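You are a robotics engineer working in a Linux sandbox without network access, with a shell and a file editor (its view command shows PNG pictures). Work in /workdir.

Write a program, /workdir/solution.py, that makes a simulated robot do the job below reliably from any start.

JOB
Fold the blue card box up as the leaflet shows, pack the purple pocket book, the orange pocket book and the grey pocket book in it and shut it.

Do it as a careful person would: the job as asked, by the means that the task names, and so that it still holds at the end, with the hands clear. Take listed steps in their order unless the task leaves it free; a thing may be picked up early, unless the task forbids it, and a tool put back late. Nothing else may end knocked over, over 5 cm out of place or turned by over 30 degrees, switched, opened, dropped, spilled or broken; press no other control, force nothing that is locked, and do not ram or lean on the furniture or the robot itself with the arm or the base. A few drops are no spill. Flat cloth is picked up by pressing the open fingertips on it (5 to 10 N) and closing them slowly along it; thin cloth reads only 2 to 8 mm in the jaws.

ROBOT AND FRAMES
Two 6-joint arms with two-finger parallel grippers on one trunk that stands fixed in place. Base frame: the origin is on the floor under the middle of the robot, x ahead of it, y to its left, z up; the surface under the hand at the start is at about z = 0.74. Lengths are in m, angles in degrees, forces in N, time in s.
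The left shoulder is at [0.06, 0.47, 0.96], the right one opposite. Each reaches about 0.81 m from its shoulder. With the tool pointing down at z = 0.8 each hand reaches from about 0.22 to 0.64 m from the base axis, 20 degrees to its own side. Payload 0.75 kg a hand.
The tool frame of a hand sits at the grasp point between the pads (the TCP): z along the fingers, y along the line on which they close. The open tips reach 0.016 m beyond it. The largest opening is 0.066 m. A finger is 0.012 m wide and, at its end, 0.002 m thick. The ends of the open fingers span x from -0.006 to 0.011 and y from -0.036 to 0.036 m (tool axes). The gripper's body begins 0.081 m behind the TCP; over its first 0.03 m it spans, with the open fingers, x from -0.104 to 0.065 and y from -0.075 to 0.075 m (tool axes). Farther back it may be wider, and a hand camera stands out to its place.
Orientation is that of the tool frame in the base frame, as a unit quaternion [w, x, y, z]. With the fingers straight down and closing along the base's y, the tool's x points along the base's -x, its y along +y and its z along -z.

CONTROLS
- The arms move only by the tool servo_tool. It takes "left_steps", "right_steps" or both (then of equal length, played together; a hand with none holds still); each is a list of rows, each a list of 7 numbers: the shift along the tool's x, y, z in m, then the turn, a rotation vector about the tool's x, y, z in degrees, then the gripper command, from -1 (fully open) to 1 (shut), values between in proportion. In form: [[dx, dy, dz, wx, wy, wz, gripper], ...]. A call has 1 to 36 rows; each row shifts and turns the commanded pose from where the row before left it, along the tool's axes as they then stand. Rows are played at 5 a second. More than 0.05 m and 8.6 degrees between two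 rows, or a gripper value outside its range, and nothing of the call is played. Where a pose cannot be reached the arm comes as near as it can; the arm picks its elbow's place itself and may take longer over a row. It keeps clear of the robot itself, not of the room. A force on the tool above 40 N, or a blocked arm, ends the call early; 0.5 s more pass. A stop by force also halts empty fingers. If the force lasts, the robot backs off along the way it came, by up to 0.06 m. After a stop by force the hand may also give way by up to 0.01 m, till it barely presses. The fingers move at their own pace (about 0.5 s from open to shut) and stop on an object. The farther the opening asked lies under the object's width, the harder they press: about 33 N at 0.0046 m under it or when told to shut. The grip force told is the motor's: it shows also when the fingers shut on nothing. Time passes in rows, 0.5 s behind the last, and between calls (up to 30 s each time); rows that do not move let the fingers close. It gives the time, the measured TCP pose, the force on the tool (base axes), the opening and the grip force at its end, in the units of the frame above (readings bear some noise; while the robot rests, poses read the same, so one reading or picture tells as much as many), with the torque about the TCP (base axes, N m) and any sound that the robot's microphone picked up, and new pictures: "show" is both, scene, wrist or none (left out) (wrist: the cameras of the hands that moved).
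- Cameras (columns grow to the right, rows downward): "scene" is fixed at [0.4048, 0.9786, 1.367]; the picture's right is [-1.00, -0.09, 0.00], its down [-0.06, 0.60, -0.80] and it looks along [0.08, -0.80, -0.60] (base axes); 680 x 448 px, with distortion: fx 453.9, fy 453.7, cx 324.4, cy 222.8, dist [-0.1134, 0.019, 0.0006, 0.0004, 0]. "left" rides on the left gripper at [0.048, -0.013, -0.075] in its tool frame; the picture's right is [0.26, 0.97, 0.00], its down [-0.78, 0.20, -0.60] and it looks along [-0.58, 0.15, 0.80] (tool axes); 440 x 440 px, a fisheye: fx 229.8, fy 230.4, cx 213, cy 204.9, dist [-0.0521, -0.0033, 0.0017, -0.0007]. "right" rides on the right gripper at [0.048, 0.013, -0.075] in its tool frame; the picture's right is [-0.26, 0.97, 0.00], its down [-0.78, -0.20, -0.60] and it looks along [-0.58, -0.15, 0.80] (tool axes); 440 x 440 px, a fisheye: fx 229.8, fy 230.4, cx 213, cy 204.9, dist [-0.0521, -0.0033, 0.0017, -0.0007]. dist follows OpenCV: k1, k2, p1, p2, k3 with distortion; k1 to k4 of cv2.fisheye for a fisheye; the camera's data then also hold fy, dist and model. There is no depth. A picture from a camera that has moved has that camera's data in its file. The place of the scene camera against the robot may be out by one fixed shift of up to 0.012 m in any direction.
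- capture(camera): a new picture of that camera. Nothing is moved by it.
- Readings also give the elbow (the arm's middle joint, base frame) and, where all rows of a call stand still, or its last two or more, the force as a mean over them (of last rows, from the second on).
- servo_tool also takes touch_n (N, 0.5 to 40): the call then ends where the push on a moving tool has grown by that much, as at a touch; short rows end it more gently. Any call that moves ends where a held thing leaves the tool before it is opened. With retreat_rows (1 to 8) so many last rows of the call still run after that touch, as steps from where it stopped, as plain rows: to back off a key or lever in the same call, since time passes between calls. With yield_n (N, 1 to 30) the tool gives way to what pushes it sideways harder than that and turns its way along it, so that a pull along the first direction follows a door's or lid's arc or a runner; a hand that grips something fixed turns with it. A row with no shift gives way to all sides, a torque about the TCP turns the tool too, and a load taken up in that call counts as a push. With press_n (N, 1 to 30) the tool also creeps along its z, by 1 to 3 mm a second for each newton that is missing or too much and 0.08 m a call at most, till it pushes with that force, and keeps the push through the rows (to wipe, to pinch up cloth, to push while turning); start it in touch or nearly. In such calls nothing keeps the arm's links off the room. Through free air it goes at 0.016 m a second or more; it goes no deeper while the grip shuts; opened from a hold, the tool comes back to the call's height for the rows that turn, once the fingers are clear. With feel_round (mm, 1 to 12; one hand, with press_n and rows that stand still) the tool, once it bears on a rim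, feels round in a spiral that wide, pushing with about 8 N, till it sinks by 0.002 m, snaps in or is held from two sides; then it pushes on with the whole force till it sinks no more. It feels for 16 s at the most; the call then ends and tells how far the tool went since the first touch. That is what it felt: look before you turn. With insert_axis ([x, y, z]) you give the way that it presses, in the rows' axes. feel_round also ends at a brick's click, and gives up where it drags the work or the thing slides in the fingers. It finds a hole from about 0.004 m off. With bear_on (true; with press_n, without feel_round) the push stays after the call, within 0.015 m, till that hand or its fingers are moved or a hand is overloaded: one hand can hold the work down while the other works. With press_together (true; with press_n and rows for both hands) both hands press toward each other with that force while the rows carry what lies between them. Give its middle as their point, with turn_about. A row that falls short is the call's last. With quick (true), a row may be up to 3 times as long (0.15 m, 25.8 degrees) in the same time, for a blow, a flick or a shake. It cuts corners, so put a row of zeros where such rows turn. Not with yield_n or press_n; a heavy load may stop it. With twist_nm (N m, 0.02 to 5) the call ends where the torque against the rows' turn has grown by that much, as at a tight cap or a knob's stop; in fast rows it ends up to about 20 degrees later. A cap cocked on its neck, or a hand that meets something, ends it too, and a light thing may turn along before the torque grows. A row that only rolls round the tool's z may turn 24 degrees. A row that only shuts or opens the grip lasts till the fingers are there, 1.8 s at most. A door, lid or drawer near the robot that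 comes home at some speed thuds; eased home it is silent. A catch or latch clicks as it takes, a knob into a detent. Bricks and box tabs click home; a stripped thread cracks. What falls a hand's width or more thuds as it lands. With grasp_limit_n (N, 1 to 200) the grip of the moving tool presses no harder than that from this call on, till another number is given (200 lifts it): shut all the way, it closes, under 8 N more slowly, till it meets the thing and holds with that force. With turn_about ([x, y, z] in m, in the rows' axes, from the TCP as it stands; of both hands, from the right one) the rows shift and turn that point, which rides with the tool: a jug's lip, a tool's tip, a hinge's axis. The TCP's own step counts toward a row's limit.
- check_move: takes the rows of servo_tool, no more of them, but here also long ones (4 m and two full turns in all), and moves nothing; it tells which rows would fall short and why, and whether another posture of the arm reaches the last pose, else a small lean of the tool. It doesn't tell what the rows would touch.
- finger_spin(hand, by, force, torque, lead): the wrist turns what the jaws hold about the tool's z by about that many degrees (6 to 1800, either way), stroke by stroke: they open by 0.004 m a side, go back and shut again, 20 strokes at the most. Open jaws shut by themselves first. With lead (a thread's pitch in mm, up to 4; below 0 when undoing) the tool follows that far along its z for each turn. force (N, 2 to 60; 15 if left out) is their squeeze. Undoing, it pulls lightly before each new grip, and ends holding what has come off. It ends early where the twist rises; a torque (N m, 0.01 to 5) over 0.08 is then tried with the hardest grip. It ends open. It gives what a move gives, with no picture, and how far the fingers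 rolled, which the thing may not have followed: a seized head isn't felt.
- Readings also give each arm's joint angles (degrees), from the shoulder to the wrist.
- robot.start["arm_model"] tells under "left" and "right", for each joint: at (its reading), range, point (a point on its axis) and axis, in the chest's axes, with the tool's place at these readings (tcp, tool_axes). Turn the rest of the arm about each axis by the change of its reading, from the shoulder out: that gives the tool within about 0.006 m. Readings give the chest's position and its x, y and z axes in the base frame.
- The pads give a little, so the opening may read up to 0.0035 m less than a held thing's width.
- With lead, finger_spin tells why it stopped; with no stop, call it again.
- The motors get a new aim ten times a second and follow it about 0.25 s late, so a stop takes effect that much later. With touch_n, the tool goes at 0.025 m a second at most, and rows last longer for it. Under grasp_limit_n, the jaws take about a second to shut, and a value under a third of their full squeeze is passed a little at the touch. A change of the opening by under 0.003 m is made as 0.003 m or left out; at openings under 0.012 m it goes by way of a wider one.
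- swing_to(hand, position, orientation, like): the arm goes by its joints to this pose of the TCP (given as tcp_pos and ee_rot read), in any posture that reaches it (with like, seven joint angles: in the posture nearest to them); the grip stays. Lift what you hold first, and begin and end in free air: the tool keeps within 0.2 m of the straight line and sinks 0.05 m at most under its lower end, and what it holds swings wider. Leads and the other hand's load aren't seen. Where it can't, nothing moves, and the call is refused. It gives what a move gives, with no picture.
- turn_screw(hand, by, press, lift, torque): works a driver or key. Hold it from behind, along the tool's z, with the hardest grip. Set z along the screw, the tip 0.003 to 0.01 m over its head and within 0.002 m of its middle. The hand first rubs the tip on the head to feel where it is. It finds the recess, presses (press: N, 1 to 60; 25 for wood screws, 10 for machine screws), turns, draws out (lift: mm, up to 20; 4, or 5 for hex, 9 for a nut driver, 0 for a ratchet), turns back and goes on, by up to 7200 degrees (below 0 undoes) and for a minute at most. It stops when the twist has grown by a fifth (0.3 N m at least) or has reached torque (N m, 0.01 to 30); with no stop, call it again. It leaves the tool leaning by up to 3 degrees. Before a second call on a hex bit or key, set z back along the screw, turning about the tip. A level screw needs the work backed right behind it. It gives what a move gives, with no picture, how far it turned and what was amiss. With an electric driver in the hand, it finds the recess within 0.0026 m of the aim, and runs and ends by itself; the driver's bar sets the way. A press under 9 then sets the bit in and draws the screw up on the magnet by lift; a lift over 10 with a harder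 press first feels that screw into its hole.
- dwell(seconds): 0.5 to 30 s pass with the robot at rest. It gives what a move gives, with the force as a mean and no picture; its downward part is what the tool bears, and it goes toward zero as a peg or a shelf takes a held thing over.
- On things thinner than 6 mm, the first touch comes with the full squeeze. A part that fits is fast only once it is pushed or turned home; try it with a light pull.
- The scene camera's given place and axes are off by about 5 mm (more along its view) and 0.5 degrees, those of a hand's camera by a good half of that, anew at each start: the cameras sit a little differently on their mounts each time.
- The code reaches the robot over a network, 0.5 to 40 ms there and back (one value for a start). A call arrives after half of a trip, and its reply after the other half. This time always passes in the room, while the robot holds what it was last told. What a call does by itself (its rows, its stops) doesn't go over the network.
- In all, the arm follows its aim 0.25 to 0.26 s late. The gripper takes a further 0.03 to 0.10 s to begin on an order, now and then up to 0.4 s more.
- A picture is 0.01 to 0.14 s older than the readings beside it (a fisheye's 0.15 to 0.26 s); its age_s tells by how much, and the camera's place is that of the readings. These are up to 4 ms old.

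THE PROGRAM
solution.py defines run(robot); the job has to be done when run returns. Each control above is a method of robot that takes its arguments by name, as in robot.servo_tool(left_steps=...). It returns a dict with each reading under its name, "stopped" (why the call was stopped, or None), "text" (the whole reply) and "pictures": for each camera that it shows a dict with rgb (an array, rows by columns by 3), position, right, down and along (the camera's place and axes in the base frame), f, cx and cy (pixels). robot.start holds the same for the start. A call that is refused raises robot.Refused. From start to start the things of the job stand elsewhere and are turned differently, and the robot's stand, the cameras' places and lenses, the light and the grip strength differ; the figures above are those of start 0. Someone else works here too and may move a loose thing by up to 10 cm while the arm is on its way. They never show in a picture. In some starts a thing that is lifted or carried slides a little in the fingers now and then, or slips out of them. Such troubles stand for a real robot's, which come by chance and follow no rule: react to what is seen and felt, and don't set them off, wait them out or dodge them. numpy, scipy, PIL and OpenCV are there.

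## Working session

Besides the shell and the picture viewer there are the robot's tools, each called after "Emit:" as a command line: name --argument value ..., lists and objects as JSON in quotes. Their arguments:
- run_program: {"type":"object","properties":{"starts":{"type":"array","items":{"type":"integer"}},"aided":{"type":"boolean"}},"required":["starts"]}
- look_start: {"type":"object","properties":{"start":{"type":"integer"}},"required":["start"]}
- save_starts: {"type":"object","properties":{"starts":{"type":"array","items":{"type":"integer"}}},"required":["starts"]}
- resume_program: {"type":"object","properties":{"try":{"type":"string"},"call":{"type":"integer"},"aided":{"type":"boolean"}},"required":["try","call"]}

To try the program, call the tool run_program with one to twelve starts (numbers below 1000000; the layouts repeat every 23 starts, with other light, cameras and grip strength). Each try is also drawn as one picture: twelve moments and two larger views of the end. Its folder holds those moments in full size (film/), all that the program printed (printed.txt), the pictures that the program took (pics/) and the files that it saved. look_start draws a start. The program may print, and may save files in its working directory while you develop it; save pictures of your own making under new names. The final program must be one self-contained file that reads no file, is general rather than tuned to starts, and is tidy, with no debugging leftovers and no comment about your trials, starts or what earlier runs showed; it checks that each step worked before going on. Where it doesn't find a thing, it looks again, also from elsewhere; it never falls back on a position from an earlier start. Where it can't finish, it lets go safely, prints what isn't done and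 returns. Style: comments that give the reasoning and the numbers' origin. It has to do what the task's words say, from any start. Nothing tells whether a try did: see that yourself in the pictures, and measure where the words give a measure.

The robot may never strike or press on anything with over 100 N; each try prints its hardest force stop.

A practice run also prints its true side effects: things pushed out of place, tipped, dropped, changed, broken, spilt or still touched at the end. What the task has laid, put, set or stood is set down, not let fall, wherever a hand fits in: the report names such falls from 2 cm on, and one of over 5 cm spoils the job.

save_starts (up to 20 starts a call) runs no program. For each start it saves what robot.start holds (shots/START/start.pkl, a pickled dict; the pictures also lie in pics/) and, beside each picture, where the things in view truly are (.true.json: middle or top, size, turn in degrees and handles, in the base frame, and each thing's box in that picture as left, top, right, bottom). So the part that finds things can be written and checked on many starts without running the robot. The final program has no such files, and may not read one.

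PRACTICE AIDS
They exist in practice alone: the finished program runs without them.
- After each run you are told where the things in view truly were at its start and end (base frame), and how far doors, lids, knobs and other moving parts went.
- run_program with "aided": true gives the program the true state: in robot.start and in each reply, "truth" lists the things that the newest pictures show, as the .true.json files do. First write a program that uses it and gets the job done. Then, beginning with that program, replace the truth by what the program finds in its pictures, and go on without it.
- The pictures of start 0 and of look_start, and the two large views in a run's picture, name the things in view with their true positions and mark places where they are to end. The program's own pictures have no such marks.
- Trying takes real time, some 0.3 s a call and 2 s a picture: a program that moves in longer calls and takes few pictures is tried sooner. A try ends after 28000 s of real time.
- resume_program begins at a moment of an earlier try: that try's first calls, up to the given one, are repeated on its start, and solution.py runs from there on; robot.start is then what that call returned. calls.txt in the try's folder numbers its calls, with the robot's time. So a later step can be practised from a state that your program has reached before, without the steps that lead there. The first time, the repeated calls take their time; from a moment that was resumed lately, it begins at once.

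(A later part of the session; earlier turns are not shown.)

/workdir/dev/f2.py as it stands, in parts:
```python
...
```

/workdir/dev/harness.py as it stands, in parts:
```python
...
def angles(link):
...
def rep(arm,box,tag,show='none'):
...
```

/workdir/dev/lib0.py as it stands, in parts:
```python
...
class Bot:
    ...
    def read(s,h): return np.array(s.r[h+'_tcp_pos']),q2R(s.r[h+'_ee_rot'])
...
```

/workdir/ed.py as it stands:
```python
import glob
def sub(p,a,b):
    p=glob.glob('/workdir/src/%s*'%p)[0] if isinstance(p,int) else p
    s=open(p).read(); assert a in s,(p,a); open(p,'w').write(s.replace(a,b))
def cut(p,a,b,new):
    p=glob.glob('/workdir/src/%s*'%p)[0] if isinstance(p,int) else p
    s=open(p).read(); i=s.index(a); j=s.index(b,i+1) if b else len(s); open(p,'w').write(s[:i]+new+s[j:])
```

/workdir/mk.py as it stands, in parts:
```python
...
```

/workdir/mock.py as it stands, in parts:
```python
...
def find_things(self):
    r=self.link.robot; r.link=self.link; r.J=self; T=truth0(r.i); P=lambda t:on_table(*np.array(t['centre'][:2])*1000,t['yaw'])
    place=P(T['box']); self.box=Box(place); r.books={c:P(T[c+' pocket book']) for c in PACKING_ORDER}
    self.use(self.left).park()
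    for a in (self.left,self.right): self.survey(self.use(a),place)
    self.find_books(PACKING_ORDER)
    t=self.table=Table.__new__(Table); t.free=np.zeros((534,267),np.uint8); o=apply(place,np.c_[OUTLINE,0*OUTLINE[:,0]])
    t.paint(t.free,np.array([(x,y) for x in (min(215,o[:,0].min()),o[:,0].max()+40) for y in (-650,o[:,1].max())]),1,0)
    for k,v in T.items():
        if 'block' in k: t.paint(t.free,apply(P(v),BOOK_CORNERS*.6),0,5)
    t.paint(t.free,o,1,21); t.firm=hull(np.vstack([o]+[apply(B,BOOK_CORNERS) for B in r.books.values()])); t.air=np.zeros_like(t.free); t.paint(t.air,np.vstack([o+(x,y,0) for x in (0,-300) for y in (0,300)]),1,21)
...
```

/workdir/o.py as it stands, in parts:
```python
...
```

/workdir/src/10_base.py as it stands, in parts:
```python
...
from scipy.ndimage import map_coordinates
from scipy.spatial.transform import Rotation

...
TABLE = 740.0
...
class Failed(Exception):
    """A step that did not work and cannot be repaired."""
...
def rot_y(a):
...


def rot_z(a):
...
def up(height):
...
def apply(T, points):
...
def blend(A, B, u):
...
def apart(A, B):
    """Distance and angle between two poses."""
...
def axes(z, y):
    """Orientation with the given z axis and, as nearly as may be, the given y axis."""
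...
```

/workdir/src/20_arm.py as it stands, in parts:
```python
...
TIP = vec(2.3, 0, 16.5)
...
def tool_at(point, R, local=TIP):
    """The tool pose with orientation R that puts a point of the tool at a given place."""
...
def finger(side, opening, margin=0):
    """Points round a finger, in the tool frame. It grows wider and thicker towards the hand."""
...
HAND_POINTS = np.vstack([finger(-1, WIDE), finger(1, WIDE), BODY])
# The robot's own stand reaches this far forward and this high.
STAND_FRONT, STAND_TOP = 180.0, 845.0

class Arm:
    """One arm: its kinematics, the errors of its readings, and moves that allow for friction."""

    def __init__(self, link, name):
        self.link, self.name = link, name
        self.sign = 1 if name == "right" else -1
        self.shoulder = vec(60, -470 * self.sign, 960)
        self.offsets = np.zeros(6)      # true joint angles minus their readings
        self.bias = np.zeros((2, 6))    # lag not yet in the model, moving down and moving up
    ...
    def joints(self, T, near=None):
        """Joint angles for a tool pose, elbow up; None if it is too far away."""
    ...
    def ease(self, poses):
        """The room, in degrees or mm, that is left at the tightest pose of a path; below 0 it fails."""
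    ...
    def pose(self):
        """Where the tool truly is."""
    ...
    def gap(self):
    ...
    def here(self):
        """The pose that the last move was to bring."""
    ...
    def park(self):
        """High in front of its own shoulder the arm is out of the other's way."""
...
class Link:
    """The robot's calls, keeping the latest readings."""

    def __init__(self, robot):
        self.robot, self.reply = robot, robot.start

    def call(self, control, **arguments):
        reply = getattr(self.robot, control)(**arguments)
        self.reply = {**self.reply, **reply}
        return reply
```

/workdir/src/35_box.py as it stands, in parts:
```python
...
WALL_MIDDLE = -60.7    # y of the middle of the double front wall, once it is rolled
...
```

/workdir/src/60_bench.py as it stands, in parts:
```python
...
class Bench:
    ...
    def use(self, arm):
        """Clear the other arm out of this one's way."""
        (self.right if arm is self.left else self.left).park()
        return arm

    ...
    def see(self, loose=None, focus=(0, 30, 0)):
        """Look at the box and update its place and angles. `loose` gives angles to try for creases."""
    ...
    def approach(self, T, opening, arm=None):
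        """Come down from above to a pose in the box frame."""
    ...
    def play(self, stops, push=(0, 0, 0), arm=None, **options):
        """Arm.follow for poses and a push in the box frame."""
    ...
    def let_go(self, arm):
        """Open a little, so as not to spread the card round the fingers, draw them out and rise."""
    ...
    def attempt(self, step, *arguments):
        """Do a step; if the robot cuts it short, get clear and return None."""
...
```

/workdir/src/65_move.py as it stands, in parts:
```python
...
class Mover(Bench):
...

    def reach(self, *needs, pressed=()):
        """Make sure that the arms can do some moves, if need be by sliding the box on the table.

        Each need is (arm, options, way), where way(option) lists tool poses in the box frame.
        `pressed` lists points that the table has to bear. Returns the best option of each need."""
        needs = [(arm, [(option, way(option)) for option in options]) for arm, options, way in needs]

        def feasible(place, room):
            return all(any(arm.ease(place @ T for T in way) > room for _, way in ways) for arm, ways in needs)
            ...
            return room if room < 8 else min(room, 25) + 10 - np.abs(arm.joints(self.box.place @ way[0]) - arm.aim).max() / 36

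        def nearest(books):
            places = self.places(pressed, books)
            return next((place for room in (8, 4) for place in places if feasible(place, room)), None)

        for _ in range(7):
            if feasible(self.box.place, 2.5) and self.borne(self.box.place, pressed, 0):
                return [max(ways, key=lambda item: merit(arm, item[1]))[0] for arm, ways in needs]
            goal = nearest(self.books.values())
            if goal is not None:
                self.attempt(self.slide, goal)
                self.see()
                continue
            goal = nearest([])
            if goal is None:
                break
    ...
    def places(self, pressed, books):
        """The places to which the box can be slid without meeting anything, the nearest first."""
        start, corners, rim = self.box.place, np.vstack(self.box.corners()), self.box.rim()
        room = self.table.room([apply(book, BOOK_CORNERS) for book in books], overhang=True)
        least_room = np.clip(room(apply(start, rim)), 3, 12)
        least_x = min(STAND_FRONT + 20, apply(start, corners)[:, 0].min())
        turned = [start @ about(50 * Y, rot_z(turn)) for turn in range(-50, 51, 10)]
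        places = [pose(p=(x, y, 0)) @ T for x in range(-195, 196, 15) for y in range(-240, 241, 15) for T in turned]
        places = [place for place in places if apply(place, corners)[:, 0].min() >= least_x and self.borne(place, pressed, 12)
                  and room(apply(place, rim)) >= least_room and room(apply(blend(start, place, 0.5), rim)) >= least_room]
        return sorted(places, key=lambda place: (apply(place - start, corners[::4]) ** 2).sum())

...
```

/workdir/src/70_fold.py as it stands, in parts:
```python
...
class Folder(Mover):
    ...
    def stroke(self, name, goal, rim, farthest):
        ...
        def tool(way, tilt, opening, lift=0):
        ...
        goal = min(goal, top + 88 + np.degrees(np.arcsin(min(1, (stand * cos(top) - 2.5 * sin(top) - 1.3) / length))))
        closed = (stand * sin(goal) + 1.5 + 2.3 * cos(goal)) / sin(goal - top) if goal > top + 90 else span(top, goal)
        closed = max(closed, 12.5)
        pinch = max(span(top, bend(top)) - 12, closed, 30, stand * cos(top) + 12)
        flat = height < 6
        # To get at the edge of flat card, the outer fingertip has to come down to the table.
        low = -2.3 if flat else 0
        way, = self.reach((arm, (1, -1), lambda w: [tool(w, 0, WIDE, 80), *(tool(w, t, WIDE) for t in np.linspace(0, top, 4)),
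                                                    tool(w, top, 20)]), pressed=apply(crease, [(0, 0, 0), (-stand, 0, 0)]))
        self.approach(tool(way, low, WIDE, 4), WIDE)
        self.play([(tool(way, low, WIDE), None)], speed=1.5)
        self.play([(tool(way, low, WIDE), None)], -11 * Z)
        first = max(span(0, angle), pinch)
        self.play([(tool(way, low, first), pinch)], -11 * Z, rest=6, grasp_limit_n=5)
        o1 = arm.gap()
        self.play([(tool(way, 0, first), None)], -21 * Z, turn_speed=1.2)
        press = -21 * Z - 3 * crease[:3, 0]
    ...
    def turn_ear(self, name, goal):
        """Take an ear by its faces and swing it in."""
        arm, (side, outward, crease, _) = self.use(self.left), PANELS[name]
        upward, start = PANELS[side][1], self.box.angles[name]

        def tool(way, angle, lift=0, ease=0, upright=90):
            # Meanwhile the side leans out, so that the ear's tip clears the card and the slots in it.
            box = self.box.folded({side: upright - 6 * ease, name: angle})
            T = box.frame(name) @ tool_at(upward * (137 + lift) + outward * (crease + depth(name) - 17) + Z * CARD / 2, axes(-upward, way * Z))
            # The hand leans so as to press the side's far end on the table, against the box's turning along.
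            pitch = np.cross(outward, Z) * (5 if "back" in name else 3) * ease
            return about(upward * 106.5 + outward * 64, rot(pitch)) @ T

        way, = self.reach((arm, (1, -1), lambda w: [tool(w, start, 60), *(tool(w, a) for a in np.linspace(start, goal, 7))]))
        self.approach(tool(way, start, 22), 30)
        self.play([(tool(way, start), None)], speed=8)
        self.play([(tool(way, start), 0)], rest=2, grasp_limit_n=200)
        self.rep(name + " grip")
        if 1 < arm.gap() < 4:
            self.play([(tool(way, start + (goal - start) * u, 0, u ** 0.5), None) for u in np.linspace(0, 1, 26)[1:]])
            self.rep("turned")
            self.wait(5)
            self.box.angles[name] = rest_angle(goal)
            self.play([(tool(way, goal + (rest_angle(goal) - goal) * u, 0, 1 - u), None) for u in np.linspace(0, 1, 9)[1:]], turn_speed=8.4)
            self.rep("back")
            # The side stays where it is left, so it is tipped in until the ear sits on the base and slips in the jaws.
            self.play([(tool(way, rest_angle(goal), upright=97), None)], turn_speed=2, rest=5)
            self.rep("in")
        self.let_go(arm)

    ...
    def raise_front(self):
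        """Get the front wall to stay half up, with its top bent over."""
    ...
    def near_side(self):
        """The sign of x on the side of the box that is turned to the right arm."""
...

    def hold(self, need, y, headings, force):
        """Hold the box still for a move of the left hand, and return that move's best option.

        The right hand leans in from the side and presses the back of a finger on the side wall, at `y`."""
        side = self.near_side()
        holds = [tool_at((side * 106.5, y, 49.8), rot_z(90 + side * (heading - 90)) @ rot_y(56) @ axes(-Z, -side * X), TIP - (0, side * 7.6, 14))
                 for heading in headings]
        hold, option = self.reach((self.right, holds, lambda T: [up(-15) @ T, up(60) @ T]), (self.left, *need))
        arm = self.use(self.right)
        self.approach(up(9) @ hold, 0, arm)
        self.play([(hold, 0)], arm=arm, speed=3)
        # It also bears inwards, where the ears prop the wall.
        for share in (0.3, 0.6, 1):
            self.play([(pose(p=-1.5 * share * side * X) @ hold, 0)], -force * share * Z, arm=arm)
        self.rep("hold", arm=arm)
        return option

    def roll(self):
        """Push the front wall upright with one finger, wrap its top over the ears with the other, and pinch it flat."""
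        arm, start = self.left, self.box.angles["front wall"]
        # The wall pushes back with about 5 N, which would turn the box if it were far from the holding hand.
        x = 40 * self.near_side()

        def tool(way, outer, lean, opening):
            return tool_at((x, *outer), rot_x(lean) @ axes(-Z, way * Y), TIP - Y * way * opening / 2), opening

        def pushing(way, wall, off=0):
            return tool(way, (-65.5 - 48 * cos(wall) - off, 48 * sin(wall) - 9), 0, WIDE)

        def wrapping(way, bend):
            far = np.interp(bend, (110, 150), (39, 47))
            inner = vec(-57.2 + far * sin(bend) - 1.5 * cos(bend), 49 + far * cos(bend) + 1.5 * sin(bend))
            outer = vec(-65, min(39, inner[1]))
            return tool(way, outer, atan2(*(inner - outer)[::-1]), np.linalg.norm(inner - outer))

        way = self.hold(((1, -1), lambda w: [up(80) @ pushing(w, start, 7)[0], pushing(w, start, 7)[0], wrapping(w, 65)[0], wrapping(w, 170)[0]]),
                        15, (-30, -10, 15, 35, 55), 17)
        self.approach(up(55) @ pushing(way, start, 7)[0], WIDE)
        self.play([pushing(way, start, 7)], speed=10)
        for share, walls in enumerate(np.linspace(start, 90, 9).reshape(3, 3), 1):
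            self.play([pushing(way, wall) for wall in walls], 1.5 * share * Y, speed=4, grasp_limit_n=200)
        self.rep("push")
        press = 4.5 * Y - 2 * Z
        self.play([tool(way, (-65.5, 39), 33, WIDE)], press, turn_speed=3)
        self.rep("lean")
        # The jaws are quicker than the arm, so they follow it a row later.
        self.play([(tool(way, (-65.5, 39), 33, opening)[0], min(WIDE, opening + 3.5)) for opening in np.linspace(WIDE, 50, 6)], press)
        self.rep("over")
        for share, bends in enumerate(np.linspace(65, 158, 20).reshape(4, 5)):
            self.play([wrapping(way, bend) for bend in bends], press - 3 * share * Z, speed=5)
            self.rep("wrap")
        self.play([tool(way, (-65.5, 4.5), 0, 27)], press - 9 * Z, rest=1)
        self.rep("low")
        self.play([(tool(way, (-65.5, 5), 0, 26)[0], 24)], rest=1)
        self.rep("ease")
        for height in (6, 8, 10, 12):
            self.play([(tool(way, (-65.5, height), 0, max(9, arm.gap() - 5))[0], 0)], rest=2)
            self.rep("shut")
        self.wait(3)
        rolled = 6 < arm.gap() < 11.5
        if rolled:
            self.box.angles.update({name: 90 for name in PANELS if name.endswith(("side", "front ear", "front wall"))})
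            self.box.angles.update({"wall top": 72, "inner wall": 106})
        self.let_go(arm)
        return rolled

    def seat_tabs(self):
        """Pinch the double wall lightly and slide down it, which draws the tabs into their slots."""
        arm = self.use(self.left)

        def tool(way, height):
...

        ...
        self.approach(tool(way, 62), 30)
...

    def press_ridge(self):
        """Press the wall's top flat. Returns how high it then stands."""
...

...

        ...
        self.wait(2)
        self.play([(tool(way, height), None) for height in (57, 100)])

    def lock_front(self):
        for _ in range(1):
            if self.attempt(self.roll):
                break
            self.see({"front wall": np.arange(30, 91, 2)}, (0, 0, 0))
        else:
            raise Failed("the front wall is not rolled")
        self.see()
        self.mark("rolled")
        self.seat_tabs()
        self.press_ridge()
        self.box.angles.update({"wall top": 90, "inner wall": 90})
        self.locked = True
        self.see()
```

```bash
cd /workdir && cat > /tmp/e.py <<'EOF'
from ed import *
import re,glob
cut(65,'    def reach(self','        def nearest','''    def reach(self, left, options=(1, -1), right=lambda option: [], pressed=()):
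        """Make sure that the arms can do a move, if need be by sliding the box on the table.

        `left(option)` and `right(option)` list the hands' poses in the box frame; the usual options
        are the two ways round of the jaws. `pressed` lists points that the table has to bear.
        Returns the best option."""
        moves = [(option, left(option), right(option)) for option in options]

        def feasible(place, room):
            return any(self.right.ease(place @ T for T in helping) > room and self.left.ease(place @ T for T in working) > room
                       for _, working, helping in moves)

        def merit(move):
            # Of the options that are easy enough, the one with the least swing of the joints wins.
            _, working, helping = move
            place = self.box.place
            room = min(self.left.ease(place @ T for T in working), self.right.ease(place @ T for T in helping))
            return room if room < 8 else min(room, 25) + 10 - np.abs(self.left.joints(place @ working[0]) - self.left.aim).max() / 36

''')
sub(65,"return [max(ways, key=lambda item: merit(arm, item[1]))[0] for arm, ways in needs]","return max(moves, key=merit)[0]")
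for n in (70,75):
    p=glob.glob('src/%d*'%n)[0]; s=open(p).read()
    s=re.sub(r'way, = self\.reach\(\((?:arm|self\.use\(self\.left\)), \(1, -1\), (lambda w: \[.*?\])\)(, pressed|\)\n)',r'way = self.reach(\1\2',s,flags=re.S)
    open(p,'w').write(s)
sub(70,"                                                    tool(w, top, 20)]","                                    tool(w, top, 20)]")
sub(70,"*(tool(w, a) for a in np.linspace(start, goal, 7))]","*(tool(w, a, 0, 1) for a in np.linspace(start, goal, 7)), tool(w, start)]")
sub(75,"        way = self.reach","        self.use(self.left)\n        way = self.reach")
cut(70,"    def hold(self","        arm = self.use(self.right)",'''    def hold(self, left, y, headings, force):
        """Hold the box still for a move of the left hand, and return the best way round for that.

        The right hand leans in from the side and presses the back of a finger on the side wall, at `y`."""
        side = self.near_side()
        holds = [tool_at((side * 106.5, y, 49.8), rot_z(90 + side * (heading - 90)) @ rot_y(56) @ axes(-Z, -side * X), TIP - (0, side * 7.6, 14))
                 for heading in headings]
        options = [(way, hold) for way in (1, -1) for hold in holds if all(hands_apart(T, hold) > 25 for T in left(way))]
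        way, hold = self.reach(lambda option: left(option[0]), options, lambda option: [up(-15) @ option[1], up(60) @ option[1]])
''')
sub(20,"# The robot's own stand",'''HAND_SOLID = np.vstack([finger(-1, 0), finger(1, 0), np.mgrid[-104:66:13, -30:31:15, -111:-69:13.6].reshape(3, -1).T,
                        np.mgrid[-40:41:20, -40:41:20, -270:-110:20].reshape(3, -1).T])
# The robot's own stand''')
sub(20,"class Arm:",'''def hands_apart(A, B):
    """The room between two hands."""
    return cdist(apply(A, HAND_SOLID), apply(B, HAND_SOLID)).min()


class Arm:''')
sub(10,"from scipy.spatial.transform","from scipy.spatial.distance import cdist\nfrom scipy.spatial.transform")
sub(20,"self.robot, self.reply = robot, robot.start\n","self.robot, self.reply, self.clicks = robot, robot.start, 0\n")
sub(20,"        self.reply = {**self.reply, **reply}\n","        self.reply = {**self.reply, **reply}\n        self.clicks += sum(sounds.count(\"click\") for sounds in re.findall(\"heard:.*\", reply[\"text\"]))\n")
sub(20,"keeping the latest readings.","keeping the latest readings and counting the clicks that are heard.")
sub(60,"        (self.right if arm is self.left else self.left).park()\n","""        # Where both hands are at the box, the left one is on top and has to leave first.
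        if arm is self.right or apart(self.left.here(), self.right.here())[0] < 300:
            self.left.park()
        if arm is self.left:
            self.right.park()
""")
cut(70,"        way = self.hold(((1, -1)","        self.approach(up(55)",'''        way = self.hold(lambda w: [up(80) @ pushing(w, start, 7)[0], pushing(w, start, 7)[0], wrapping(w, 65)[0], wrapping(w, 170)[0]],
                        15, (-30, -10, 15, 35, 55), 17)
''')
cut(70,'        self.play([tool(way, (-65.5, 4.5)','        if rolled:','''        # The tabs scrape over the base. Only a pinch at the very edge, with a slight pull up, is strong enough.
        for height in (4.5, 6, 7, 8, 9, 10, 11) * 3:
            if height < 5:
                self.play([tool(way, (-65.5, height), 0, 27)], press - 9 * Z, rest=1)
            else:
                self.play([(tool(way, (-65.5, height), 0, max(9, arm.gap() - 5))[0], 0)], rest=3)
            self.rep("shut")
            if arm.gap() < 11.5:
                break
        rolled = 6 < arm.gap() < 11.5
        self.play([(tool(way, (-65.5, 4.5), 0, arm.gap())[0], 0)], -3 * Z, rest=8)
''')
cut(70,'    def lock_front',None,'''    def lock_front(self):
        """Roll the front wall over the ears, until its two tabs have clicked into their slots."""
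        for _ in range(4):
            clicks = self.link.clicks
            if self.box.angles["front wall"] < 80:
                self.raise_front()
                self.attempt(self.roll)
                self.see({"front wall": np.arange(30, 91, 2)}, (0, 0, 0))
                self.mark("rolled")
            if self.box.angles["front wall"] > 80:
                if self.link.clicks < clicks + 2:
                    self.attempt(self.seat_tabs)
                height = self.attempt(self.press_ridge)
                self.box.angles.update({"wall top": 90, "inner wall": 90})
                self.see({"front wall": np.arange(30, 91, 2)}, (0, 0, 0))
                # With its tabs in the slots the wall is 51 mm high, and 2.5 mm more if they stand on the base.
                if self.box.angles["front wall"] > 80 and height and (height < 52 or self.link.clicks >= 2):
                    self.box.angles["front wall"], self.locked = 90, True
                    return
        raise Failed("the front wall does not lock")
''')
sub(70,'''        self.play([(tool(way, height), None) for height in (57, 100)])
''','''        height = apply(arm.pose(), TIP)[2] - TABLE
        self.play([(tool(way, lift), None) for lift in (57, 100)])
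        return height
''')
EOF
PYTHONPATH=. python3 /tmp/e.py; grep -n "self.reach" src/*.py | cut -c1-170; python3 - <<'EOF'
exec(open('L.py').read())
for way in (1,-1):
    T=tool_at((40,-65,5),axes(-Z,way*Y),TIP-Y*way*8)
    print(way,[round(hands_apart(T,tool_at((106.5,15,49.8),rot_z(h)@rot_y(56)@axes(-Z,-X),TIP-(0,7.6,14)))) for h in (-30,-10,15,35,55)])
EOF
python3 mk.py dev/f2.py 065 front; (python3 mock.py dev/f2.py > v/mock.txt 2>&1 &)
```

```text
src/70_fold.py:44:        way = self.reach(lambda w: [tool(w, 0, WIDE, 80), *(tool(w, t, WIDE) for t in np.linspace(0, top, 4)),
src/70_fold.py:104:        way = self.reach(lambda w: [tool(w, start, 60), *(tool(w, a, 0, 1) for a in np.linspace(start, goal, 7)), tool(w, start)])
src/70_fold.py:160:        way, hold = self.reach(lambda option: left(option[0]), options, lambda option: [up(-15) @ option[1], up(60) @ option[1]])
src/70_fold.py:228:        way = self.reach(lambda w: [tool(w, 90), tool(w, 14)], pressed=[(0, -64, 0)])
src/70_fold.py:245:        way = self.reach(lambda w: [tool(w, 100), tool(w, 50)], pressed=[(0, -64, 0)])
src/75_pack.py:12:        way = self.reach(lambda w: [tool(w, 80), tool(w, 8)])
1 [1, 4, 12, 31, 38]
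-1 [7, 25, 34, 37, 40]
resume runs/065_start2 call 424
```

Emit:
resume_program --try "065_start2" --call 424 --aided true

```text
start 2: the program ran to its end; ended at 872 s after 57 calls; force stops 0; side effects: book box right side is still touched; picture: runs/071_start2/film.png
truly, at the start (base frame, m): blue card box middle [0.442, 0.254, 0.741], turned -82.0 degrees; purple pocket book middle [0.52, 0.003, 0.748], turned 72.0 degrees; blue card box inside top [0.443, 0.254, 0.743], turned -82.0 degrees; orange pocket book middle [0.408, -0.166, 0.748], turned 148.0 degrees; grey pocket book middle [0.356, 0.0, 0.748], turned -76.0 degrees; letter i block middle [0.285, -0.087, 0.752], turned -82.0 degrees; blue card box right front ear middle [0.371, 0.112, 0.741], turned to -0.0 degrees (shut 90.0, open 0.0); blue card box right side middle [0.46, 0.125, 0.741], turned to 0.0 degrees (shut 90.0, open 0.0); blue card box wall top middle [0.327, 0.238, 0.741], turned to -0.0 degrees (shut 90.0, open 0.0); blue card box front wall middle [0.354, 0.242, 0.741], turned to -0.0 degrees (shut 90.0, open 0.0); blue card box inner wall middle [0.301, 0.234, 0.741], turned to -0.0 degrees (shut 90.0, open 0.0); blue card box left front ear middle [0.335, 0.371, 0.741], turned to -0.0 degrees (shut 90.0, open 0.0); letter r block middle [0.523, -0.24, 0.752], turned -90.0 degrees; blue card box right back ear middle [0.547, 0.137, 0.741], turned to 0.0 degrees (shut 90.0, open 0.0); blue card box left side middle [0.424, 0.384, 0.741], turned to 0.0 degrees (shut 90.0, open 0.0); blue card box back wall middle [0.529, 0.266, 0.741], turned to -0.0 degrees (shut 90.0, open 0.0)
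truly, at the end (base frame, m): blue card box middle [0.367, 0.228, 0.741], turned -109.0 degrees; purple pocket book middle [0.561, 0.236, 0.751], turned 70.0 degrees; blue card box inside top [0.368, 0.228, 0.743], turned -109.0 degrees; orange pocket book middle [0.408, -0.166, 0.748], turned 148.0 degrees; grey pocket book middle [0.356, 0.0, 0.748], turned -76.0 degrees; blue card box right side middle [0.332, 0.128, 0.766], turned to 91.2 degrees (shut 90.0, open 0.0); blue card box right back ear middle [0.399, 0.133, 0.765], turned to 87.8 degrees (shut 90.0, open 0.0); blue card box right front ear middle [0.283, 0.176, 0.765], turned to 88.1 degrees (shut 90.0, open 0.0); blue card box back wall middle [0.45, 0.199, 0.741], turned to -0.0 degrees (shut 90.0, open 0.0); blue card box inner wall middle [0.295, 0.254, 0.801], turned to 5.6 degrees (shut 90.0, open 0.0); blue card box front wall middle [0.291, 0.255, 0.76], turned to 48.7 degrees (shut 90.0, open 0.0); blue card box wall top middle [0.278, 0.259, 0.78], turned to 76.7 degrees (shut 90.0, open 0.0); blue card box right lid wing middle [0.491, 0.058, 0.742], turned to 0.1 degrees (shut 90.0, open 0.0); blue card box left back ear middle [0.451, 0.282, 0.765], turned to 89.2 degrees (shut 90.0, open 0.0); blue card box lid middle [0.528, 0.171, 0.741], turned to 0.0 degrees (shut 90.0, open 0.0); blue card box left front ear middle [0.334, 0.321, 0.765], turned to 88.4 degrees (shut 90.0, open 0.0)
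truly, parts that move: blue card box right front ear turns from 90 (shut) to 0 (open) degrees: -0 at the start, -0 to 88.2 on the way, 88.1 at the end; blue card box right side turns from 90 (shut) to 0 (open) degrees: 0 at the start, 0 to 91.2 on the way, 91.2 at the end; blue card box wall top turns from 90 (shut) to 0 (open) degrees: -0 at the start, -0 to 76.7 on the way, 76.7 at the end; blue card box front wall turns from 90 (shut) to 0 (open) degrees: -0 at the start, -0 to 48.7 on the way, 48.7 at the end; blue card box inner wall turns from 90 (shut) to 0 (open) degrees: -0 at the start, -0 to 5.6 on the way, 5.6 at the end; blue card box left front ear turns from 90 (shut) to 0 (open) degrees: -0 at the start, -0 to 88.4 on the way, 88.4 at the end; blue card box right back ear turns from 90 (shut) to 0 (open) degrees: 0 at the start, 0 to 87.8 on the way, 87.8 at the end; blue card box left side turns from 90 (shut) to 0 (open) degrees: 0 at the start, 0 to 91.6 on the way, 91.6 at the end
EXC
```

```bash
cd /workdir && python3 o.py - 455; cut -c1-160 v/mock.txt | head -50
```

```text
#457 see 0.99 146 err [-0.4 2] 0.4 rs+3 lbe+2 wt+9 iw-6 LS=91 RS=89 LFE=88 RFE=86 LBE=89 RBE=88 FW=49 WT=77 IW=6 |[.422 .299] -89 
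#457 slide [367.11 226.7] -109
#469 see 0.99 134 err [-0.9 2.1] 0.5 rs+3 lbe+2 wt+9 iw-6 |[.367 .228] -109 
#481 hold [92.3 7.6 48.8] [92.3 7.6 48.8] o0.0 21.8 F [3 -1 16] RS=91 RFE=88 
#481 Traceback (most recent call last):
 line 1689, in run
 line 1759, in main
 line 1615, in lock_front
 line 1161, in attempt
 line 1541, in roll
 line 1521, in hold
NameError: name 'option' is not defined Did you mean: 'options'?

Traceback (most recent call last):
  File "/workdir/mock.py", line 50, in <module>
    try: main(r)
         ~~~~^^^
  File "<string>", line 16, in main
  File "<string>", line 1615, in lock_front
  File "<string>", line 1161, in attempt
  File "<string>", line 1541, in roll
  File "<string>", line 1521, in hold
NameError: name 'option' is not defined. Did you mean: 'options'?
```

```bash
cd /workdir && python3 - <<'EOF'
from ed import *
sub(70,"        return option\n","        return way\n")
sub(20,"-30:31:15","-24:25:12")
sub(70,"hands_apart(T, hold) > 25","hands_apart(T, hold) > 18")
sub(70,"15, (-30, -10, 15, 35, 55), 17","25, (-25, -8, 10, 30, 50), 17")
sub(70,"x = 40 * self","x = 35 * self")
exec(open('L.py').read())
for way in (1,-1):
    T=tool_at((35,-65,5),axes(-Z,way*Y),TIP-Y*way*8)
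    print(way,[round(hands_apart(T,tool_at((106.5,25,49.8),rot_z(h)@rot_y(56)@axes(-Z,-X),TIP-(0,7.6,14)))) for h in (-25,-8,10,30,50)])
EOF
python3 mk.py dev/f2.py 065 front; (python3 mock.py dev/f2.py > v/mock.txt 2>&1 &)
```

```text
1 [3, 3, 19, 42, 52]
-1 [22, 42, 48, 51, 54]
resume runs/065_start2 call 424
```

Emit:
resume_program --try "065_start2" --call 424 --aided true

```text
start 2: the program ran to its end; ended at 1012 s after 136 calls; force stops 0; side effects: none; picture: runs/072_start2/film.png
truly, at the start (base frame, m): blue card box middle [0.442, 0.254, 0.741], turned -82.0 degrees; purple pocket book middle [0.52, 0.003, 0.748], turned 72.0 degrees; blue card box inside top [0.443, 0.254, 0.743], turned -82.0 degrees; orange pocket book middle [0.408, -0.166, 0.748], turned 148.0 degrees; grey pocket book middle [0.356, 0.0, 0.748], turned -76.0 degrees; letter i block middle [0.285, -0.087, 0.752], turned -82.0 degrees; blue card box right front ear middle [0.371, 0.112, 0.741], turned to -0.0 degrees (shut 90.0, open 0.0); blue card box right side middle [0.46, 0.125, 0.741], turned to 0.0 degrees (shut 90.0, open 0.0); blue card box wall top middle [0.327, 0.238, 0.741], turned to -0.0 degrees (shut 90.0, open 0.0); blue card box front wall middle [0.354, 0.242, 0.741], turned to -0.0 degrees (shut 90.0, open 0.0); blue card box inner wall middle [0.301, 0.234, 0.741], turned to -0.0 degrees (shut 90.0, open 0.0); blue card box left front ear middle [0.335, 0.371, 0.741], turned to -0.0 degrees (shut 90.0, open 0.0); letter r block middle [0.523, -0.24, 0.752], turned -90.0 degrees; blue card box right back ear middle [0.547, 0.137, 0.741], turned to 0.0 degrees (shut 90.0, open 0.0); blue card box left side middle [0.424,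 0.384, 0.741], turned to 0.0 degrees (shut 90.0, open 0.0); blue card box back wall middle [0.529, 0.266, 0.741], turned to -0.0 degrees (shut 90.0, open 0.0)
truly, at the end (base frame, m): blue card box middle [0.364, 0.247, 0.742], turned -99.0 degrees; purple pocket book middle [0.52, 0.003, 0.748], turned 72.0 degrees; blue card box inside top [0.366, 0.246, 0.743], turned -99.0 degrees; orange pocket book middle [0.408, -0.166, 0.748], turned 148.0 degrees; grey pocket book middle [0.356, 0.0, 0.748], turned -76.0 degrees; blue card box wall top middle [0.304, 0.256, 0.791], turned to 70.5 degrees (shut 90.0, open 0.0); blue card box inner wall middle [0.308, 0.255, 0.768], turned to 107.0 degrees (shut 90.0, open 0.0); blue card box front wall middle [0.301, 0.256, 0.766], turned to 89.6 degrees (shut 90.0, open 0.0); blue card box left back ear middle [0.437, 0.316, 0.765], turned to 89.1 degrees (shut 90.0, open 0.0); blue card box left side middle [0.381, 0.352, 0.766], turned to 90.7 degrees (shut 90.0, open 0.0); blue card box right side middle [0.348, 0.142, 0.766], turned to 91.8 degrees (shut 90.0, open 0.0); blue card box right back ear middle [0.413, 0.159, 0.765], turned to 87.7 degrees (shut 90.0, open 0.0); blue card box back wall middle [0.452, 0.233, 0.742], turned to -0.1 degrees (shut 90.0, open 0.0); blue card box lid middle [0.534, 0.22, 0.742], turned to 0.1 degrees (shut 90.0, open 0.0); blue card box left lid wing middle [0.555, 0.338, 0.742], turned to 0.4 degrees (shut 90.0, open 0.0); blue card box right lid wing middle [0.518, 0.102, 0.742], turned to 1.4 degrees (shut 90.0, open 0.0)
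truly, parts that move: blue card box right front ear turns from 90 (shut) to 0 (open) degrees: -0 at the start, -0 to 90 on the way, 89.6 at the end; blue card box right side turns from 90 (shut) to 0 (open) degrees: 0 at the start, 0 to 91.8 on the way, 91.8 at the end; blue card box wall top turns from 90 (shut) to 0 (open) degrees: -0 at the start, -0 to 99.1 on the way, 70.5 at the end; blue card box front wall turns from 90 (shut) to 0 (open) degrees: -0 at the start, -0 to 90.5 on the way, 89.6 at the end; blue card box inner wall turns from 90 (shut) to 0 (open) degrees: -0 at the start, -0 to 109.2 on the way, 107 at the end; blue card box left front ear turns from 90 (shut) to 0 (open) degrees: -0 at the start, -0 to 90.2 on the way, 89.6 at the end; blue card box right back ear turns from 90 (shut) to 0 (open) degrees: 0 at the start, 0 to 87.8 on the way, 87.7 at the end; blue card box left side turns from 90 (shut) to 0 (open) degrees: 0 at the start, 0 to 91 on the way, 90.7 at the end
EXC
```

```bash
cd /workdir && python3 o.py - 0; cut -c1-160 v/mock.txt | head -50
```

```text
#424 slide [364.81 248.4] -99
#439 see 0.99 139 err [-0 2.4] 0.5 rs+3 lbe+2 wt+9 iw-6 LS=91 RS=89 LFE=88 RFE=86 LBE=89 RBE=88 FW=49 WT=77 IW=6 |[.365 .249] -99 
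#450 hold [89.1 23.1 47.7] [89.1 23.1 47.7] o0.0 23.1 F [3 -2 19] RS=91 RFE=88 
#457 push [36.1 -65.1 39.6] [36.7 0.9 39.7] o66.0 0.1 F [-5 -9 3] LFE=90 RFE=90 FW=90 
#458 lean [35.5 -67.9 38.5] [35.2 -12 73.5] o66.0 0.0 F [4 1 -5] FW=85 
#459 over [34.5 -67.7 38.3] [34.1 -22.5 67.2] o53.6 0.1 F [0 -1 3] |[.366 .249] -99 
#460 wrap [34.1 -64.3 38.2] [34.1 -18.4 53] o48.2 1.4 F [-4 -5 0] FW=90 WT=82 |[.367 .249] -100 
#461 wrap [34.6 -64.2 37.3] [35 -18.6 37.4] o45.6 1.7 F [-4 -6 4] WT=98 IW=10 
#462 wrap [35.3 -64.1 18.8] [35.5 -24.1 18.9] o40.0 1.2 F [-1 -2 8] WT=99 IW=34 
#463 wrap [35.5 -64 7.1] [35.5 -36.8 7.2] o27.2 11.2 F [-2 -3 16] IW=57 
#464 shut [35.2 -64.4 2.5] [35.2 -37.2 2.6] o27.2 2.5 F [1 1 1] IW=59 
#465 shut [35.1 -64.3 5.8] [34.9 -40.5 6] o23.8 26.5 F [2 5 -9] FW=89 WT=93 IW=68 |[.366 .25 .745] -99 tilt 2
#466 shut [35.8 -63.7 7.4] [35.6 -44.5 7.6] o19.2 25.9 F [2 4 -8] WT=81 IW=85 BW=1 RW=1 |[.367 .249 .746] -99 tilt 2
#467 shut [36.2 -61.3 8.4] [36.1 -51.7 8.5] o9.6 23.3 F [2 4 -8] RS=92 FW=90 WT=70 IW=109 |[.369 .248 .748] -99 tilt 3
#478 see 0.99 193 err [-0.1 2] 0.3 rs-2 lbe+2 wt+2 iw-2 |[.366 .247] -99 
#486 pinch [-0.3 -65.2 25] [-0.4 -56 25] o9.2 17.4 F [0 1 2] |[.367 .247] -99 
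#487 down [.7 -64.6 20.9] [.6 -55.2 20.9] o9.4 17.5 F [-4 -7 24] |[.367 .246] -99 
#496 ridge [-33.9 -58.4 52.3] [32.1 -58.2 52.3] o66.0 0.8 F [2 3 27] IW=108 
#501 see 0.99 150 err [-0.6 1.7] 0.3 rs-2 lbe+2 wt+20 iw-18 |[.366 .247] -99 
#505 pinch [-0.1 -66.4 24.5] [0 -57.2 24.5] o9.2 16.1 F [0 0 2] |[.365 .247] -99 
#506 down [.9 -65.8 20.4] [1 -56.2 20.5] o9.6 16.4 F [-4 -7 25] |[.365 .246] -99 
#514 ridge [-33.4 -57.8 52.4] [32.6 -57.7 52.5] o66.0 0.1 F [0 1 28] WT=70 
#519 see 0.99 151 err [-0.8 2.2] 0.2 rs-2 lbe+2 wt+20 iw-17 |[.365 .247] -99 
#523 pinch [-0.3 -66.7 23.6] [-0.3 -57.3 23.6] o9.4 15.7 F [0 0 2] |[.364 .247] -99 
#524 down [.5 -66.1 19.4] [.5 -56.5 19.4] o9.6 17.0 F [-4 -6 24] 
#532 ridge [-32.6 -57.5 52.3] [33.4 -57.7 52.4] o66.0 0.0 F [2 3 31] 
#537 see 0.98 148 err [-0.4 2.2] 0.3 rs-2 lbe+2 wt+20 iw-17 
#545 pinch [.9 -64.5 24.6] [.9 -54.9 24.7] o9.6 15.3 F [1 2 3] |[.365 .247] -99 
#546 down [1.5 -64.3 20.7] [1.5 -54.7 20.8] o9.6 16.0 F [-4 -7 24] 
#555 ridge [-33.4 -58 52.3] [32.6 -58.2 52.3] o66.0 0.2 F [0 0 28] 
#560 see 0.99 149 err [-0.3 2.5] 0.3 rs-2 lbe+2 wt+20 iw-17 |[.364 .247] -99 
#560 Traceback (most recent call last):
 line 1689, in run
 line 1759, in main
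 line 1628, in lock_front
<run_path>.Failed: the front wall does not lock

0 1089s c12 >464,458,-109 rig >473,503,-129 rig cal cal cal >403,252,-79 lef >402,261,-89 lef ear >372,240,-99 cal pac >342,255,-99 win fla 
1 1120s c10 >425,393,-119 rig >451,437,-139 rig cal cal car cal >403,173,-89 lef >404,182,-99 lef ear cal pac >329,195,-79 win fla 
2 454s c11 >484,279,-132 rig >498,320,-152 rig cal cal FAILED the box cannot be brought within reach <lambda>/fold_ear/attempt/turn_ear/reach
3 1080s c10 >480,338,-125 rig >508,365,-145 rig cal cal >396,118,-95 lef >413,127,-105 lef ear loc cal cal car cal pac >338,206,-75 win fla 
4 280s c2 sid FAILED the box cannot be brought within reach <lambda>/fold_ear/attempt/turn_ear/reach
5 1059s c9 >400,422,-119 rig >410,465,-139 rig cal cal >378,187,-89 lef >394,196,-99 lef ear >409,226,-99 loc cal cal car cal pac >348,247,-89 win fla 
6 1104s c11 >405,436,-113 rig >414,496,-133 rig cal cal >386,216,-83 lef >386,224,-93 lef ear >401,239,-93 >387,248,-103 cal pac >357,278,-103 win >341,254,-93 
7 393s c3 >403,223,-142 rig >449,246,-162 rig FAILED the box cannot be brought within reach <lambda>/fold_ear/attempt/turn_ear/reach
8 650s c6 >445,78,46 >474,94,86 rig >488,85,76 rig >446,82,26 lef >445,93,6 lef ear >406,137,-4 fro FAILED the box cannot be brought within reach lock_front/att
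9 278s c3 sid FAILED the box cannot be brought within reach <lambda>/fold_ear/attempt/turn_ear/reach
10 593s c4 >514,309,113 rig >517,301,103 rig >493,305,53 lef >510,353,33 lef ear fro FAILED the box cannot be brought within reach lock_front/attempt/roll/hold/
11 389s c3 >391,364,-127 rig >404,406,-147 rig FAILED the box cannot be brought within reach <lambda>/fold_ear/attempt/turn_ear/reach
12 280s c1 sid FAILED the box cannot be brought within reach <lambda>/fold_ear/attempt/turn_ear/reach
13 392s c5 >498,414,-115 rig >530,419,-145 rig FAILED the box cannot be brought within reach <lambda>/fold_ear/attempt/turn_ear/reach
14 581s c4 >426,252,103 rig >427,243,93 rig >426,249,43 lef >403,267,13 lef ear fro FAILED the box cannot be brought within reach lock_front/attempt/roll/hold/r
15 1090s c7 >409,404,-118 rig >435,448,-138 rig cal >373,184,-88 lef >389,193,-98 lef ear >404,193,-98 loc car cal cal cal cal pac >328,214,-88 win fla 
16 1074s c11 >462,370,-121 rig >474,413,-141 rig cal cal >410,150,-91 lef >411,159,-101 lef ear loc cal cal car cal pac >323,163,-71 >308,178,-71 win fla 
17 1048s c12 >439,382,-121 rig >451,425,-141 rig cal cal >417,147,-91 lef >418,156,-101 lef ear loc cal car cal cal pac >328,198,-81 win fla 
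18 388s c4 >434,310,-135 rig >448,335,-155 rig FAILED the box cannot be brought within reach <lambda>/fold_ear/attempt/turn_ear/reach
19 296s c2 >390,141,-78 sid FAILED the box cannot be brought within reach <lambda>/fold_ear/attempt/turn_ear/reach
20 1104s c11 >466,349,-124 rig >508,377,-144 rig cal cal cal >398,130,-94 lef >414,138,-104 lef ear loc cal cal car cal pac >323,220,-94 win fla 
21 581s c4 >496,343,117 rig >499,335,107 rig >478,338,57 lef >459,336,27 lef ear fro FAILED the box cannot be brought within reach lock_front/attempt/roll/hold/
22 392s c3 >427,269,-136 rig >472,294,-156 rig FAILED the box cannot be brought within reach <lambda>/fold_ear/attempt/turn_ear/reach
```

```bash
cd /workdir && python3 - <<'EOF'
from ed import *
sub(70,"*(tool(w, a, 0, 1) for a in np.linspace(start, goal, 7)), tool(w, start)]","*(tool(w, start + (goal - start) * u, 0, u ** 0.5) for u in np.linspace(0, 1, 7))]")
sub(65,"range(-50, 51, 10)","range(-120, 121, 10)")
sub(65,"and room(apply(place, rim)) >= least_room and room(apply(blend(start, place, 0.5), rim)) >= least_room]",
 "and room(apply(place, rim)) >= least_room\n                  and all(room(apply(blend(start, place, u), rim)) >= least_room for u in (0.5, 0.25, 0.75))]")
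cut(70,"        # The tabs scrape over","        if rolled:",'''        for _ in range(3):
            self.play([tool(way, (-65.5, 6), 0, 27)], press - 7 * Z, rest=1)
            rolled = self.pinch(way, x)
            if rolled:
                break
''')
cut(70,"    def seat_tabs","    def press_ridge",'''    def pinch(self, way, x):
        """Pinch the inner wall against the outer one. Returns whether they now lie together.

        The tabs scrape over the base, and only a pinch at the very edge, with a slight pull up, moves them."""
        def tool(height, opening):
            return tool_at((x, -65.5, height), axes(-Z, way * Y), TIP - Y * way * opening / 2)

        # The double wall reads 8.4 mm with the tabs over their slots, and 9.3 mm with them on the slots' edges.
        for height in range(6, 12):
            self.play([(tool(height, max(9, self.left.gap() - 5)), 0)], rest=3, grasp_limit_n=200)
            self.rep("shut")
            if self.left.gap() < 8.7:
                break
        self.play([(tool(5, self.left.gap()), 0)], -2 * Z, rest=8)
        return 6 < self.left.gap() < 11.5

    def seat_tabs(self):
        """Pinch the double wall once more, over each tab."""
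        arm = self.use(self.left)

        def tool(way, x, height):
            return tool_at((x, WALL_MIDDLE, height), axes(-Z, way * Y))

        way = self.reach(lambda w: [tool(w, x, height) for x in (-40, 40) for height in (90, 5)])
        for x in (-40, 40):
            self.approach(tool(way, x, 62), 30)
            self.play([(tool(way, x, 5), None), (tool(way, x, 5), 14)], speed=8, rest=2)
            self.pinch(way, x)
            self.let_go(arm)

''')
EOF
(python3 mock.py dev/f2.py > v/mock.txt 2>&1 &) ; python3 mk.py dev/f2.py 072 478 front
```

```text
resume runs/072_start2 call 478
```

Emit:
resume_program --try "072_start2" --call 478 --aided true

```text
start 2: the program ran to its end; ended at 1333 s after 268 calls; force stops 0; side effects: none; picture: runs/073_start2/film.png
truly, at the start (base frame, m): blue card box middle [0.442, 0.254, 0.741], turned -82.0 degrees; purple pocket book middle [0.52, 0.003, 0.748], turned 72.0 degrees; blue card box inside top [0.443, 0.254, 0.743], turned -82.0 degrees; orange pocket book middle [0.408, -0.166, 0.748], turned 148.0 degrees; grey pocket book middle [0.356, 0.0, 0.748], turned -76.0 degrees; letter i block middle [0.285, -0.087, 0.752], turned -82.0 degrees; blue card box right front ear middle [0.371, 0.112, 0.741], turned to -0.0 degrees (shut 90.0, open 0.0); blue card box right side middle [0.46, 0.125, 0.741], turned to 0.0 degrees (shut 90.0, open 0.0); blue card box wall top middle [0.327, 0.238, 0.741], turned to -0.0 degrees (shut 90.0, open 0.0); blue card box front wall middle [0.354, 0.242, 0.741], turned to -0.0 degrees (shut 90.0, open 0.0); blue card box inner wall middle [0.301, 0.234, 0.741], turned to -0.0 degrees (shut 90.0, open 0.0); blue card box left front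 ear middle [0.335, 0.371, 0.741], turned to -0.0 degrees (shut 90.0, open 0.0); letter r block middle [0.523, -0.24, 0.752], turned -90.0 degrees; blue card box right back ear middle [0.547, 0.137, 0.741], turned to 0.0 degrees (shut 90.0, open 0.0); blue card box left side middle [0.424, 0.384, 0.741], turned to 0.0 degrees (shut 90.0, open 0.0); blue card box back wall middle [0.529, 0.266, 0.741], turned to -0.0 degrees (shut 90.0, open 0.0)
truly, at the end (base frame, m): blue card box middle [0.325, 0.234, 0.741], turned -85.0 degrees; purple pocket book middle [0.331, 0.304, 0.751], turned -88.0 degrees; blue card box inside top [0.326, 0.235, 0.743], turned -85.0 degrees; orange pocket book middle [0.339, 0.175, 0.751], turned 93.0 degrees; grey pocket book middle [0.333, 0.239, 0.751], turned 92.0 degrees; blue card box lid flap middle [0.55, 0.255, 0.761], turned to 99.2 degrees (shut 90.0, open 0.0); blue card box lid middle [0.495, 0.25, 0.741], turned to -0.0 degrees (shut 90.0, open 0.0); blue card box right lid wing middle [0.507, 0.149, 0.759], turned to 91.8 degrees (shut 90.0, open 0.0); blue card box right back ear middle [0.393, 0.161, 0.765], turned to 87.5 degrees (shut 90.0, open 0.0); blue card box back wall middle [0.412, 0.243, 0.741], turned to 0.0 degrees (shut 90.0, open 0.0); blue card box left lid wing middle [0.488, 0.351, 0.759], turned to 92.0 degrees (shut 90.0, open 0.0); blue card box left back ear middle [0.378, 0.319, 0.765], turned to 88.9 degrees (shut 90.0, open 0.0); blue card box right side middle [0.334, 0.128, 0.766], turned to 90.3 degrees (shut 90.0, open 0.0); blue card box left side middle [0.315, 0.34, 0.766], turned to 90.6 degrees (shut 90.0, open 0.0); blue card box wall top middle [0.264, 0.229, 0.789], turned to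 91.4 degrees (shut 90.0, open 0.0); blue card box inner wall middle [0.268, 0.229, 0.766], turned to 87.7 degrees (shut 90.0, open 0.0)
truly, parts that move: blue card box right front ear turns from 90 (shut) to 0 (open) degrees: -0 at the start, -0 to 90 on the way, 89.6 at the end; blue card box right side turns from 90 (shut) to 0 (open) degrees: 0 at the start, 0 to 91.8 on the way, 90.3 at the end; blue card box wall top turns from 90 (shut) to 0 (open) degrees: -0 at the start, -0 to 99.1 on the way, 91.4 at the end; blue card box front wall turns from 90 (shut) to 0 (open) degrees: -0 at the start, -0 to 90.5 on the way, 89.4 at the end; blue card box inner wall turns from 90 (shut) to 0 (open) degrees: -0 at the start, -0 to 109.6 on the way, 87.7 at the end; blue card box left front ear turns from 90 (shut) to 0 (open) degrees: -0 at the start, -0 to 90.2 on the way, 89.6 at the end; blue card box right back ear turns from 90 (shut) to 0 (open) degrees: 0 at the start, 0 to 87.8 on the way, 87.5 at the end; blue card box left side turns from 90 (shut) to 0 (open) degrees: 0 at the start, 0 to 91 on the way, 90.6 at the end
```

```bash
cd /workdir && python3 o.py - 0; grep -E "FAIL|limit|^(8|10|14|21) " v/mock.txt | cut -c1-230; wc -l v/mock.txt
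```

```text
#484 shut [-39.9 -55.9 7.9] [-39.9 -64.1 7.9] o8.2 29.6 F [1 3 -5] LS=91 RS=92 LBE=89 RBE=88 FW=90 WT=71 IW=109 RW=1 |[.366 .247 .744] -99 
#493 shut [39.1 -56 8.2] [39.1 -64.2 8.2] o8.2 30.2 F [3 3 -4] |[.366 .246 .745] -99 
#495 SOUND heard: click, click
#503 ridge [31.7 -57.5 50.4] [-33.7 -57.3 50.4] o65.4 0.0 F [3 3 22] WT=90 IW=89 |[.366 .246] -98 
#508 see 0.99 182 err [-0 1.9] 0.3 lbe+2 fw-2 |[.365 .246] -98 
#511 purple 0.72 [521 4] err [1 1] 0
#519 carry left gap 0.4 h 70 tilt [0 -20]
#523 purple 0.14 [480 5] err [20 14] -65
#526 purple 0.77 [464 -7] err [4 2] 1
#530 carry left gap 53.2 h 70 tilt [0 -15]
#539 purple 0.63 [385 301] err [1 1] 1
#544 orange 0.68 [413 -166] err [5 0] -1
#552 carry right gap 53.2 h 44 tilt [2 -45]
#565 orange 0.59 [522 30] err [5 3] -2
#570 orange 0.58 [520 28] err [3 1] 0
#574 carry left gap 53.2 h 70 tilt [0 20]
#584 orange 0.83 [368 187] err [2 0] 1
#592 grey 0.83 [359 -0] err [3 -0] 1
#595 carry left gap 53.2 h 70 tilt [0 0]
#603 grey 0.67 [374 244] err [2 0] -1
#606 see 0.97 192 err [.2 2] 0.5 lbe+2 RS=90 |[.362 .241] -96 
#617 left lid wing top 45 d=21 o=60.8/61.0 O=50.2 [16.4 -0.4 35.9] [-17.1 -1.2 2.6] o47.2 6.7 F [8 10 20] LW=68 
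#625 see 0.99 125 err [-0.1 3.1] 0.3 lbe+2 lw-2 LW=36 |[.363 .24] -96 
#625 slide [335.73 231.61] -86
#638 see 0.98 193 err [-0.3 1.9] 0.3 lbe+2 iw+2 lw-2 WT=91 IW=88 |[.335 .232] -86 
#648 left lid wing top 45 d=27 o=55.6/60.2 O=17.3 [-6.7 0.9 21.8] [-26.6 0.9 1.9] o28.2 0.0 F [10 12 22] LW=119 
#649 closed g=156 end=12.5 [-19.1 0.8 9.3] [-26.5 0.7 1.9] o10.4 0.1 F [10 12 23] LW=157 
#657 see 0.97 170 err [.8 2.7] 0.4 lbe+2 iw+2 LW=92 |[.337 .231] -86 
#668 right lid wing top 45 d=21 o=55.6/61.0 O=50.2 [13.1 -3.8 34.9] [-19.1 -4.3 3.1] o45.2 6.3 F [8 7 17] RW=64 |[.333 .236] -86 
#676 see 0.99 140 err [1 2.2] 0.4 lbe+2 iw+2 RW=34 |[.334 .236] -86 
#686 right lid wing top 45 d=27 o=58.2/60.2 O=17.1 [-7.6 -1.9 23] [-28.3 -1.8 2.4] o29.2 0.0 F [6 6 17] RW=118 |[.332 .237] -86 
#687 closed g=156 end=12.5 [-20.5 -2 9.9] [-28.1 -2 2.3] o10.8 0.1 F [4 6 20] RW=156 
#695 see 0.99 158 err [.8 2.5] 0.5 lbe+2 iw+2 RW=92 
#706 lid flap top 45 d=22 o=62.4/61.0 O=49.6 [-24.6 2.3 2.6] [10.6 2.8 37] o49.2 5.5 F [5 -0 21] FL=71 |[.329 .236] -85 
#712 see 0.97 121 err [.1 3.2] 0.3 lbe+2 FL=38 |[.33 .236] -85 
#720 lid flap top 45 d=29 o=54.0/60.1 O=18.9 [-31.5 1.5 2.7] [-9.4 1.8 24.4] o31.0 0.1 F [8 -2 20] FL=115 |[.325 .235] -85 
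#721 closed g=160 end=12.5 [-32.1 1.9 2.6] [-24.4 1.7 10.2] o10.8 0.0 F [7 -0 20] FL=156 |[.325 .236] -85 
#729 see 0.96 137 err [.2 2] 0.4 lbe+2 iw+2 FL=92 |[.327 .235] -85 
#737 lid flap top 35 d=46 o=50.2/49.7 O=36.2 [-48.4 1.3 2.3] [-9.1 2.2 29.4] o47.8 0.0 F [6 -4 15] FL=113 |[.325 .235] -85 
#738 closed g=165 end=14.6 [-47.3 1.5 2.2] [-35.8 1.5 10.3] o14.0 0.0 F [5 -3 20] FL=166 |[.326 .235] -85 
#746 see 0.97 130 err [-0.2 2.3] 0.3 lbe+2 iw+2 FL=99 |[.325 .234] -85 
0 986s c12 rig rig lef lef ear cal cal cal >357,255,-99 cal pac win fla l:limit@fold/stroke/approach/move l:limit@fold/stroke/play 
4 1016s c6 rig rig lef lef ear >400,149,-64 >380,151,-84 loc cal cal car cal car cal pac >322,172,-74 win fla l:limit@fold/stroke/approach/move l:limit@fold/stroke/play 
8 648s c10 >445,78,46 >474,94,86 rig >489,88,96 rig >488,145,76 lef >439,147,36 lef ear >385,153,6 fro FAILED the box cannot be brought within reach lock_front/attempt/roll/hold/reach
10 552s c7 >501,305,73 rig rig lef lef ear >457,313,43 fro FAILED the box cannot be brought within reach lock_front/attempt/roll/hold/reach
14 552s c5 rig rig lef >437,338,63 lef ear >441,354,43 fro FAILED the box cannot be brought within reach lock_front/attempt/roll/hold/reach
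21 543s c6 rig rig lef >476,380,127 lef ear fro FAILED the box cannot be brought within reach lock_front/attempt/roll/hold/reach
23 v/mock.txt
```

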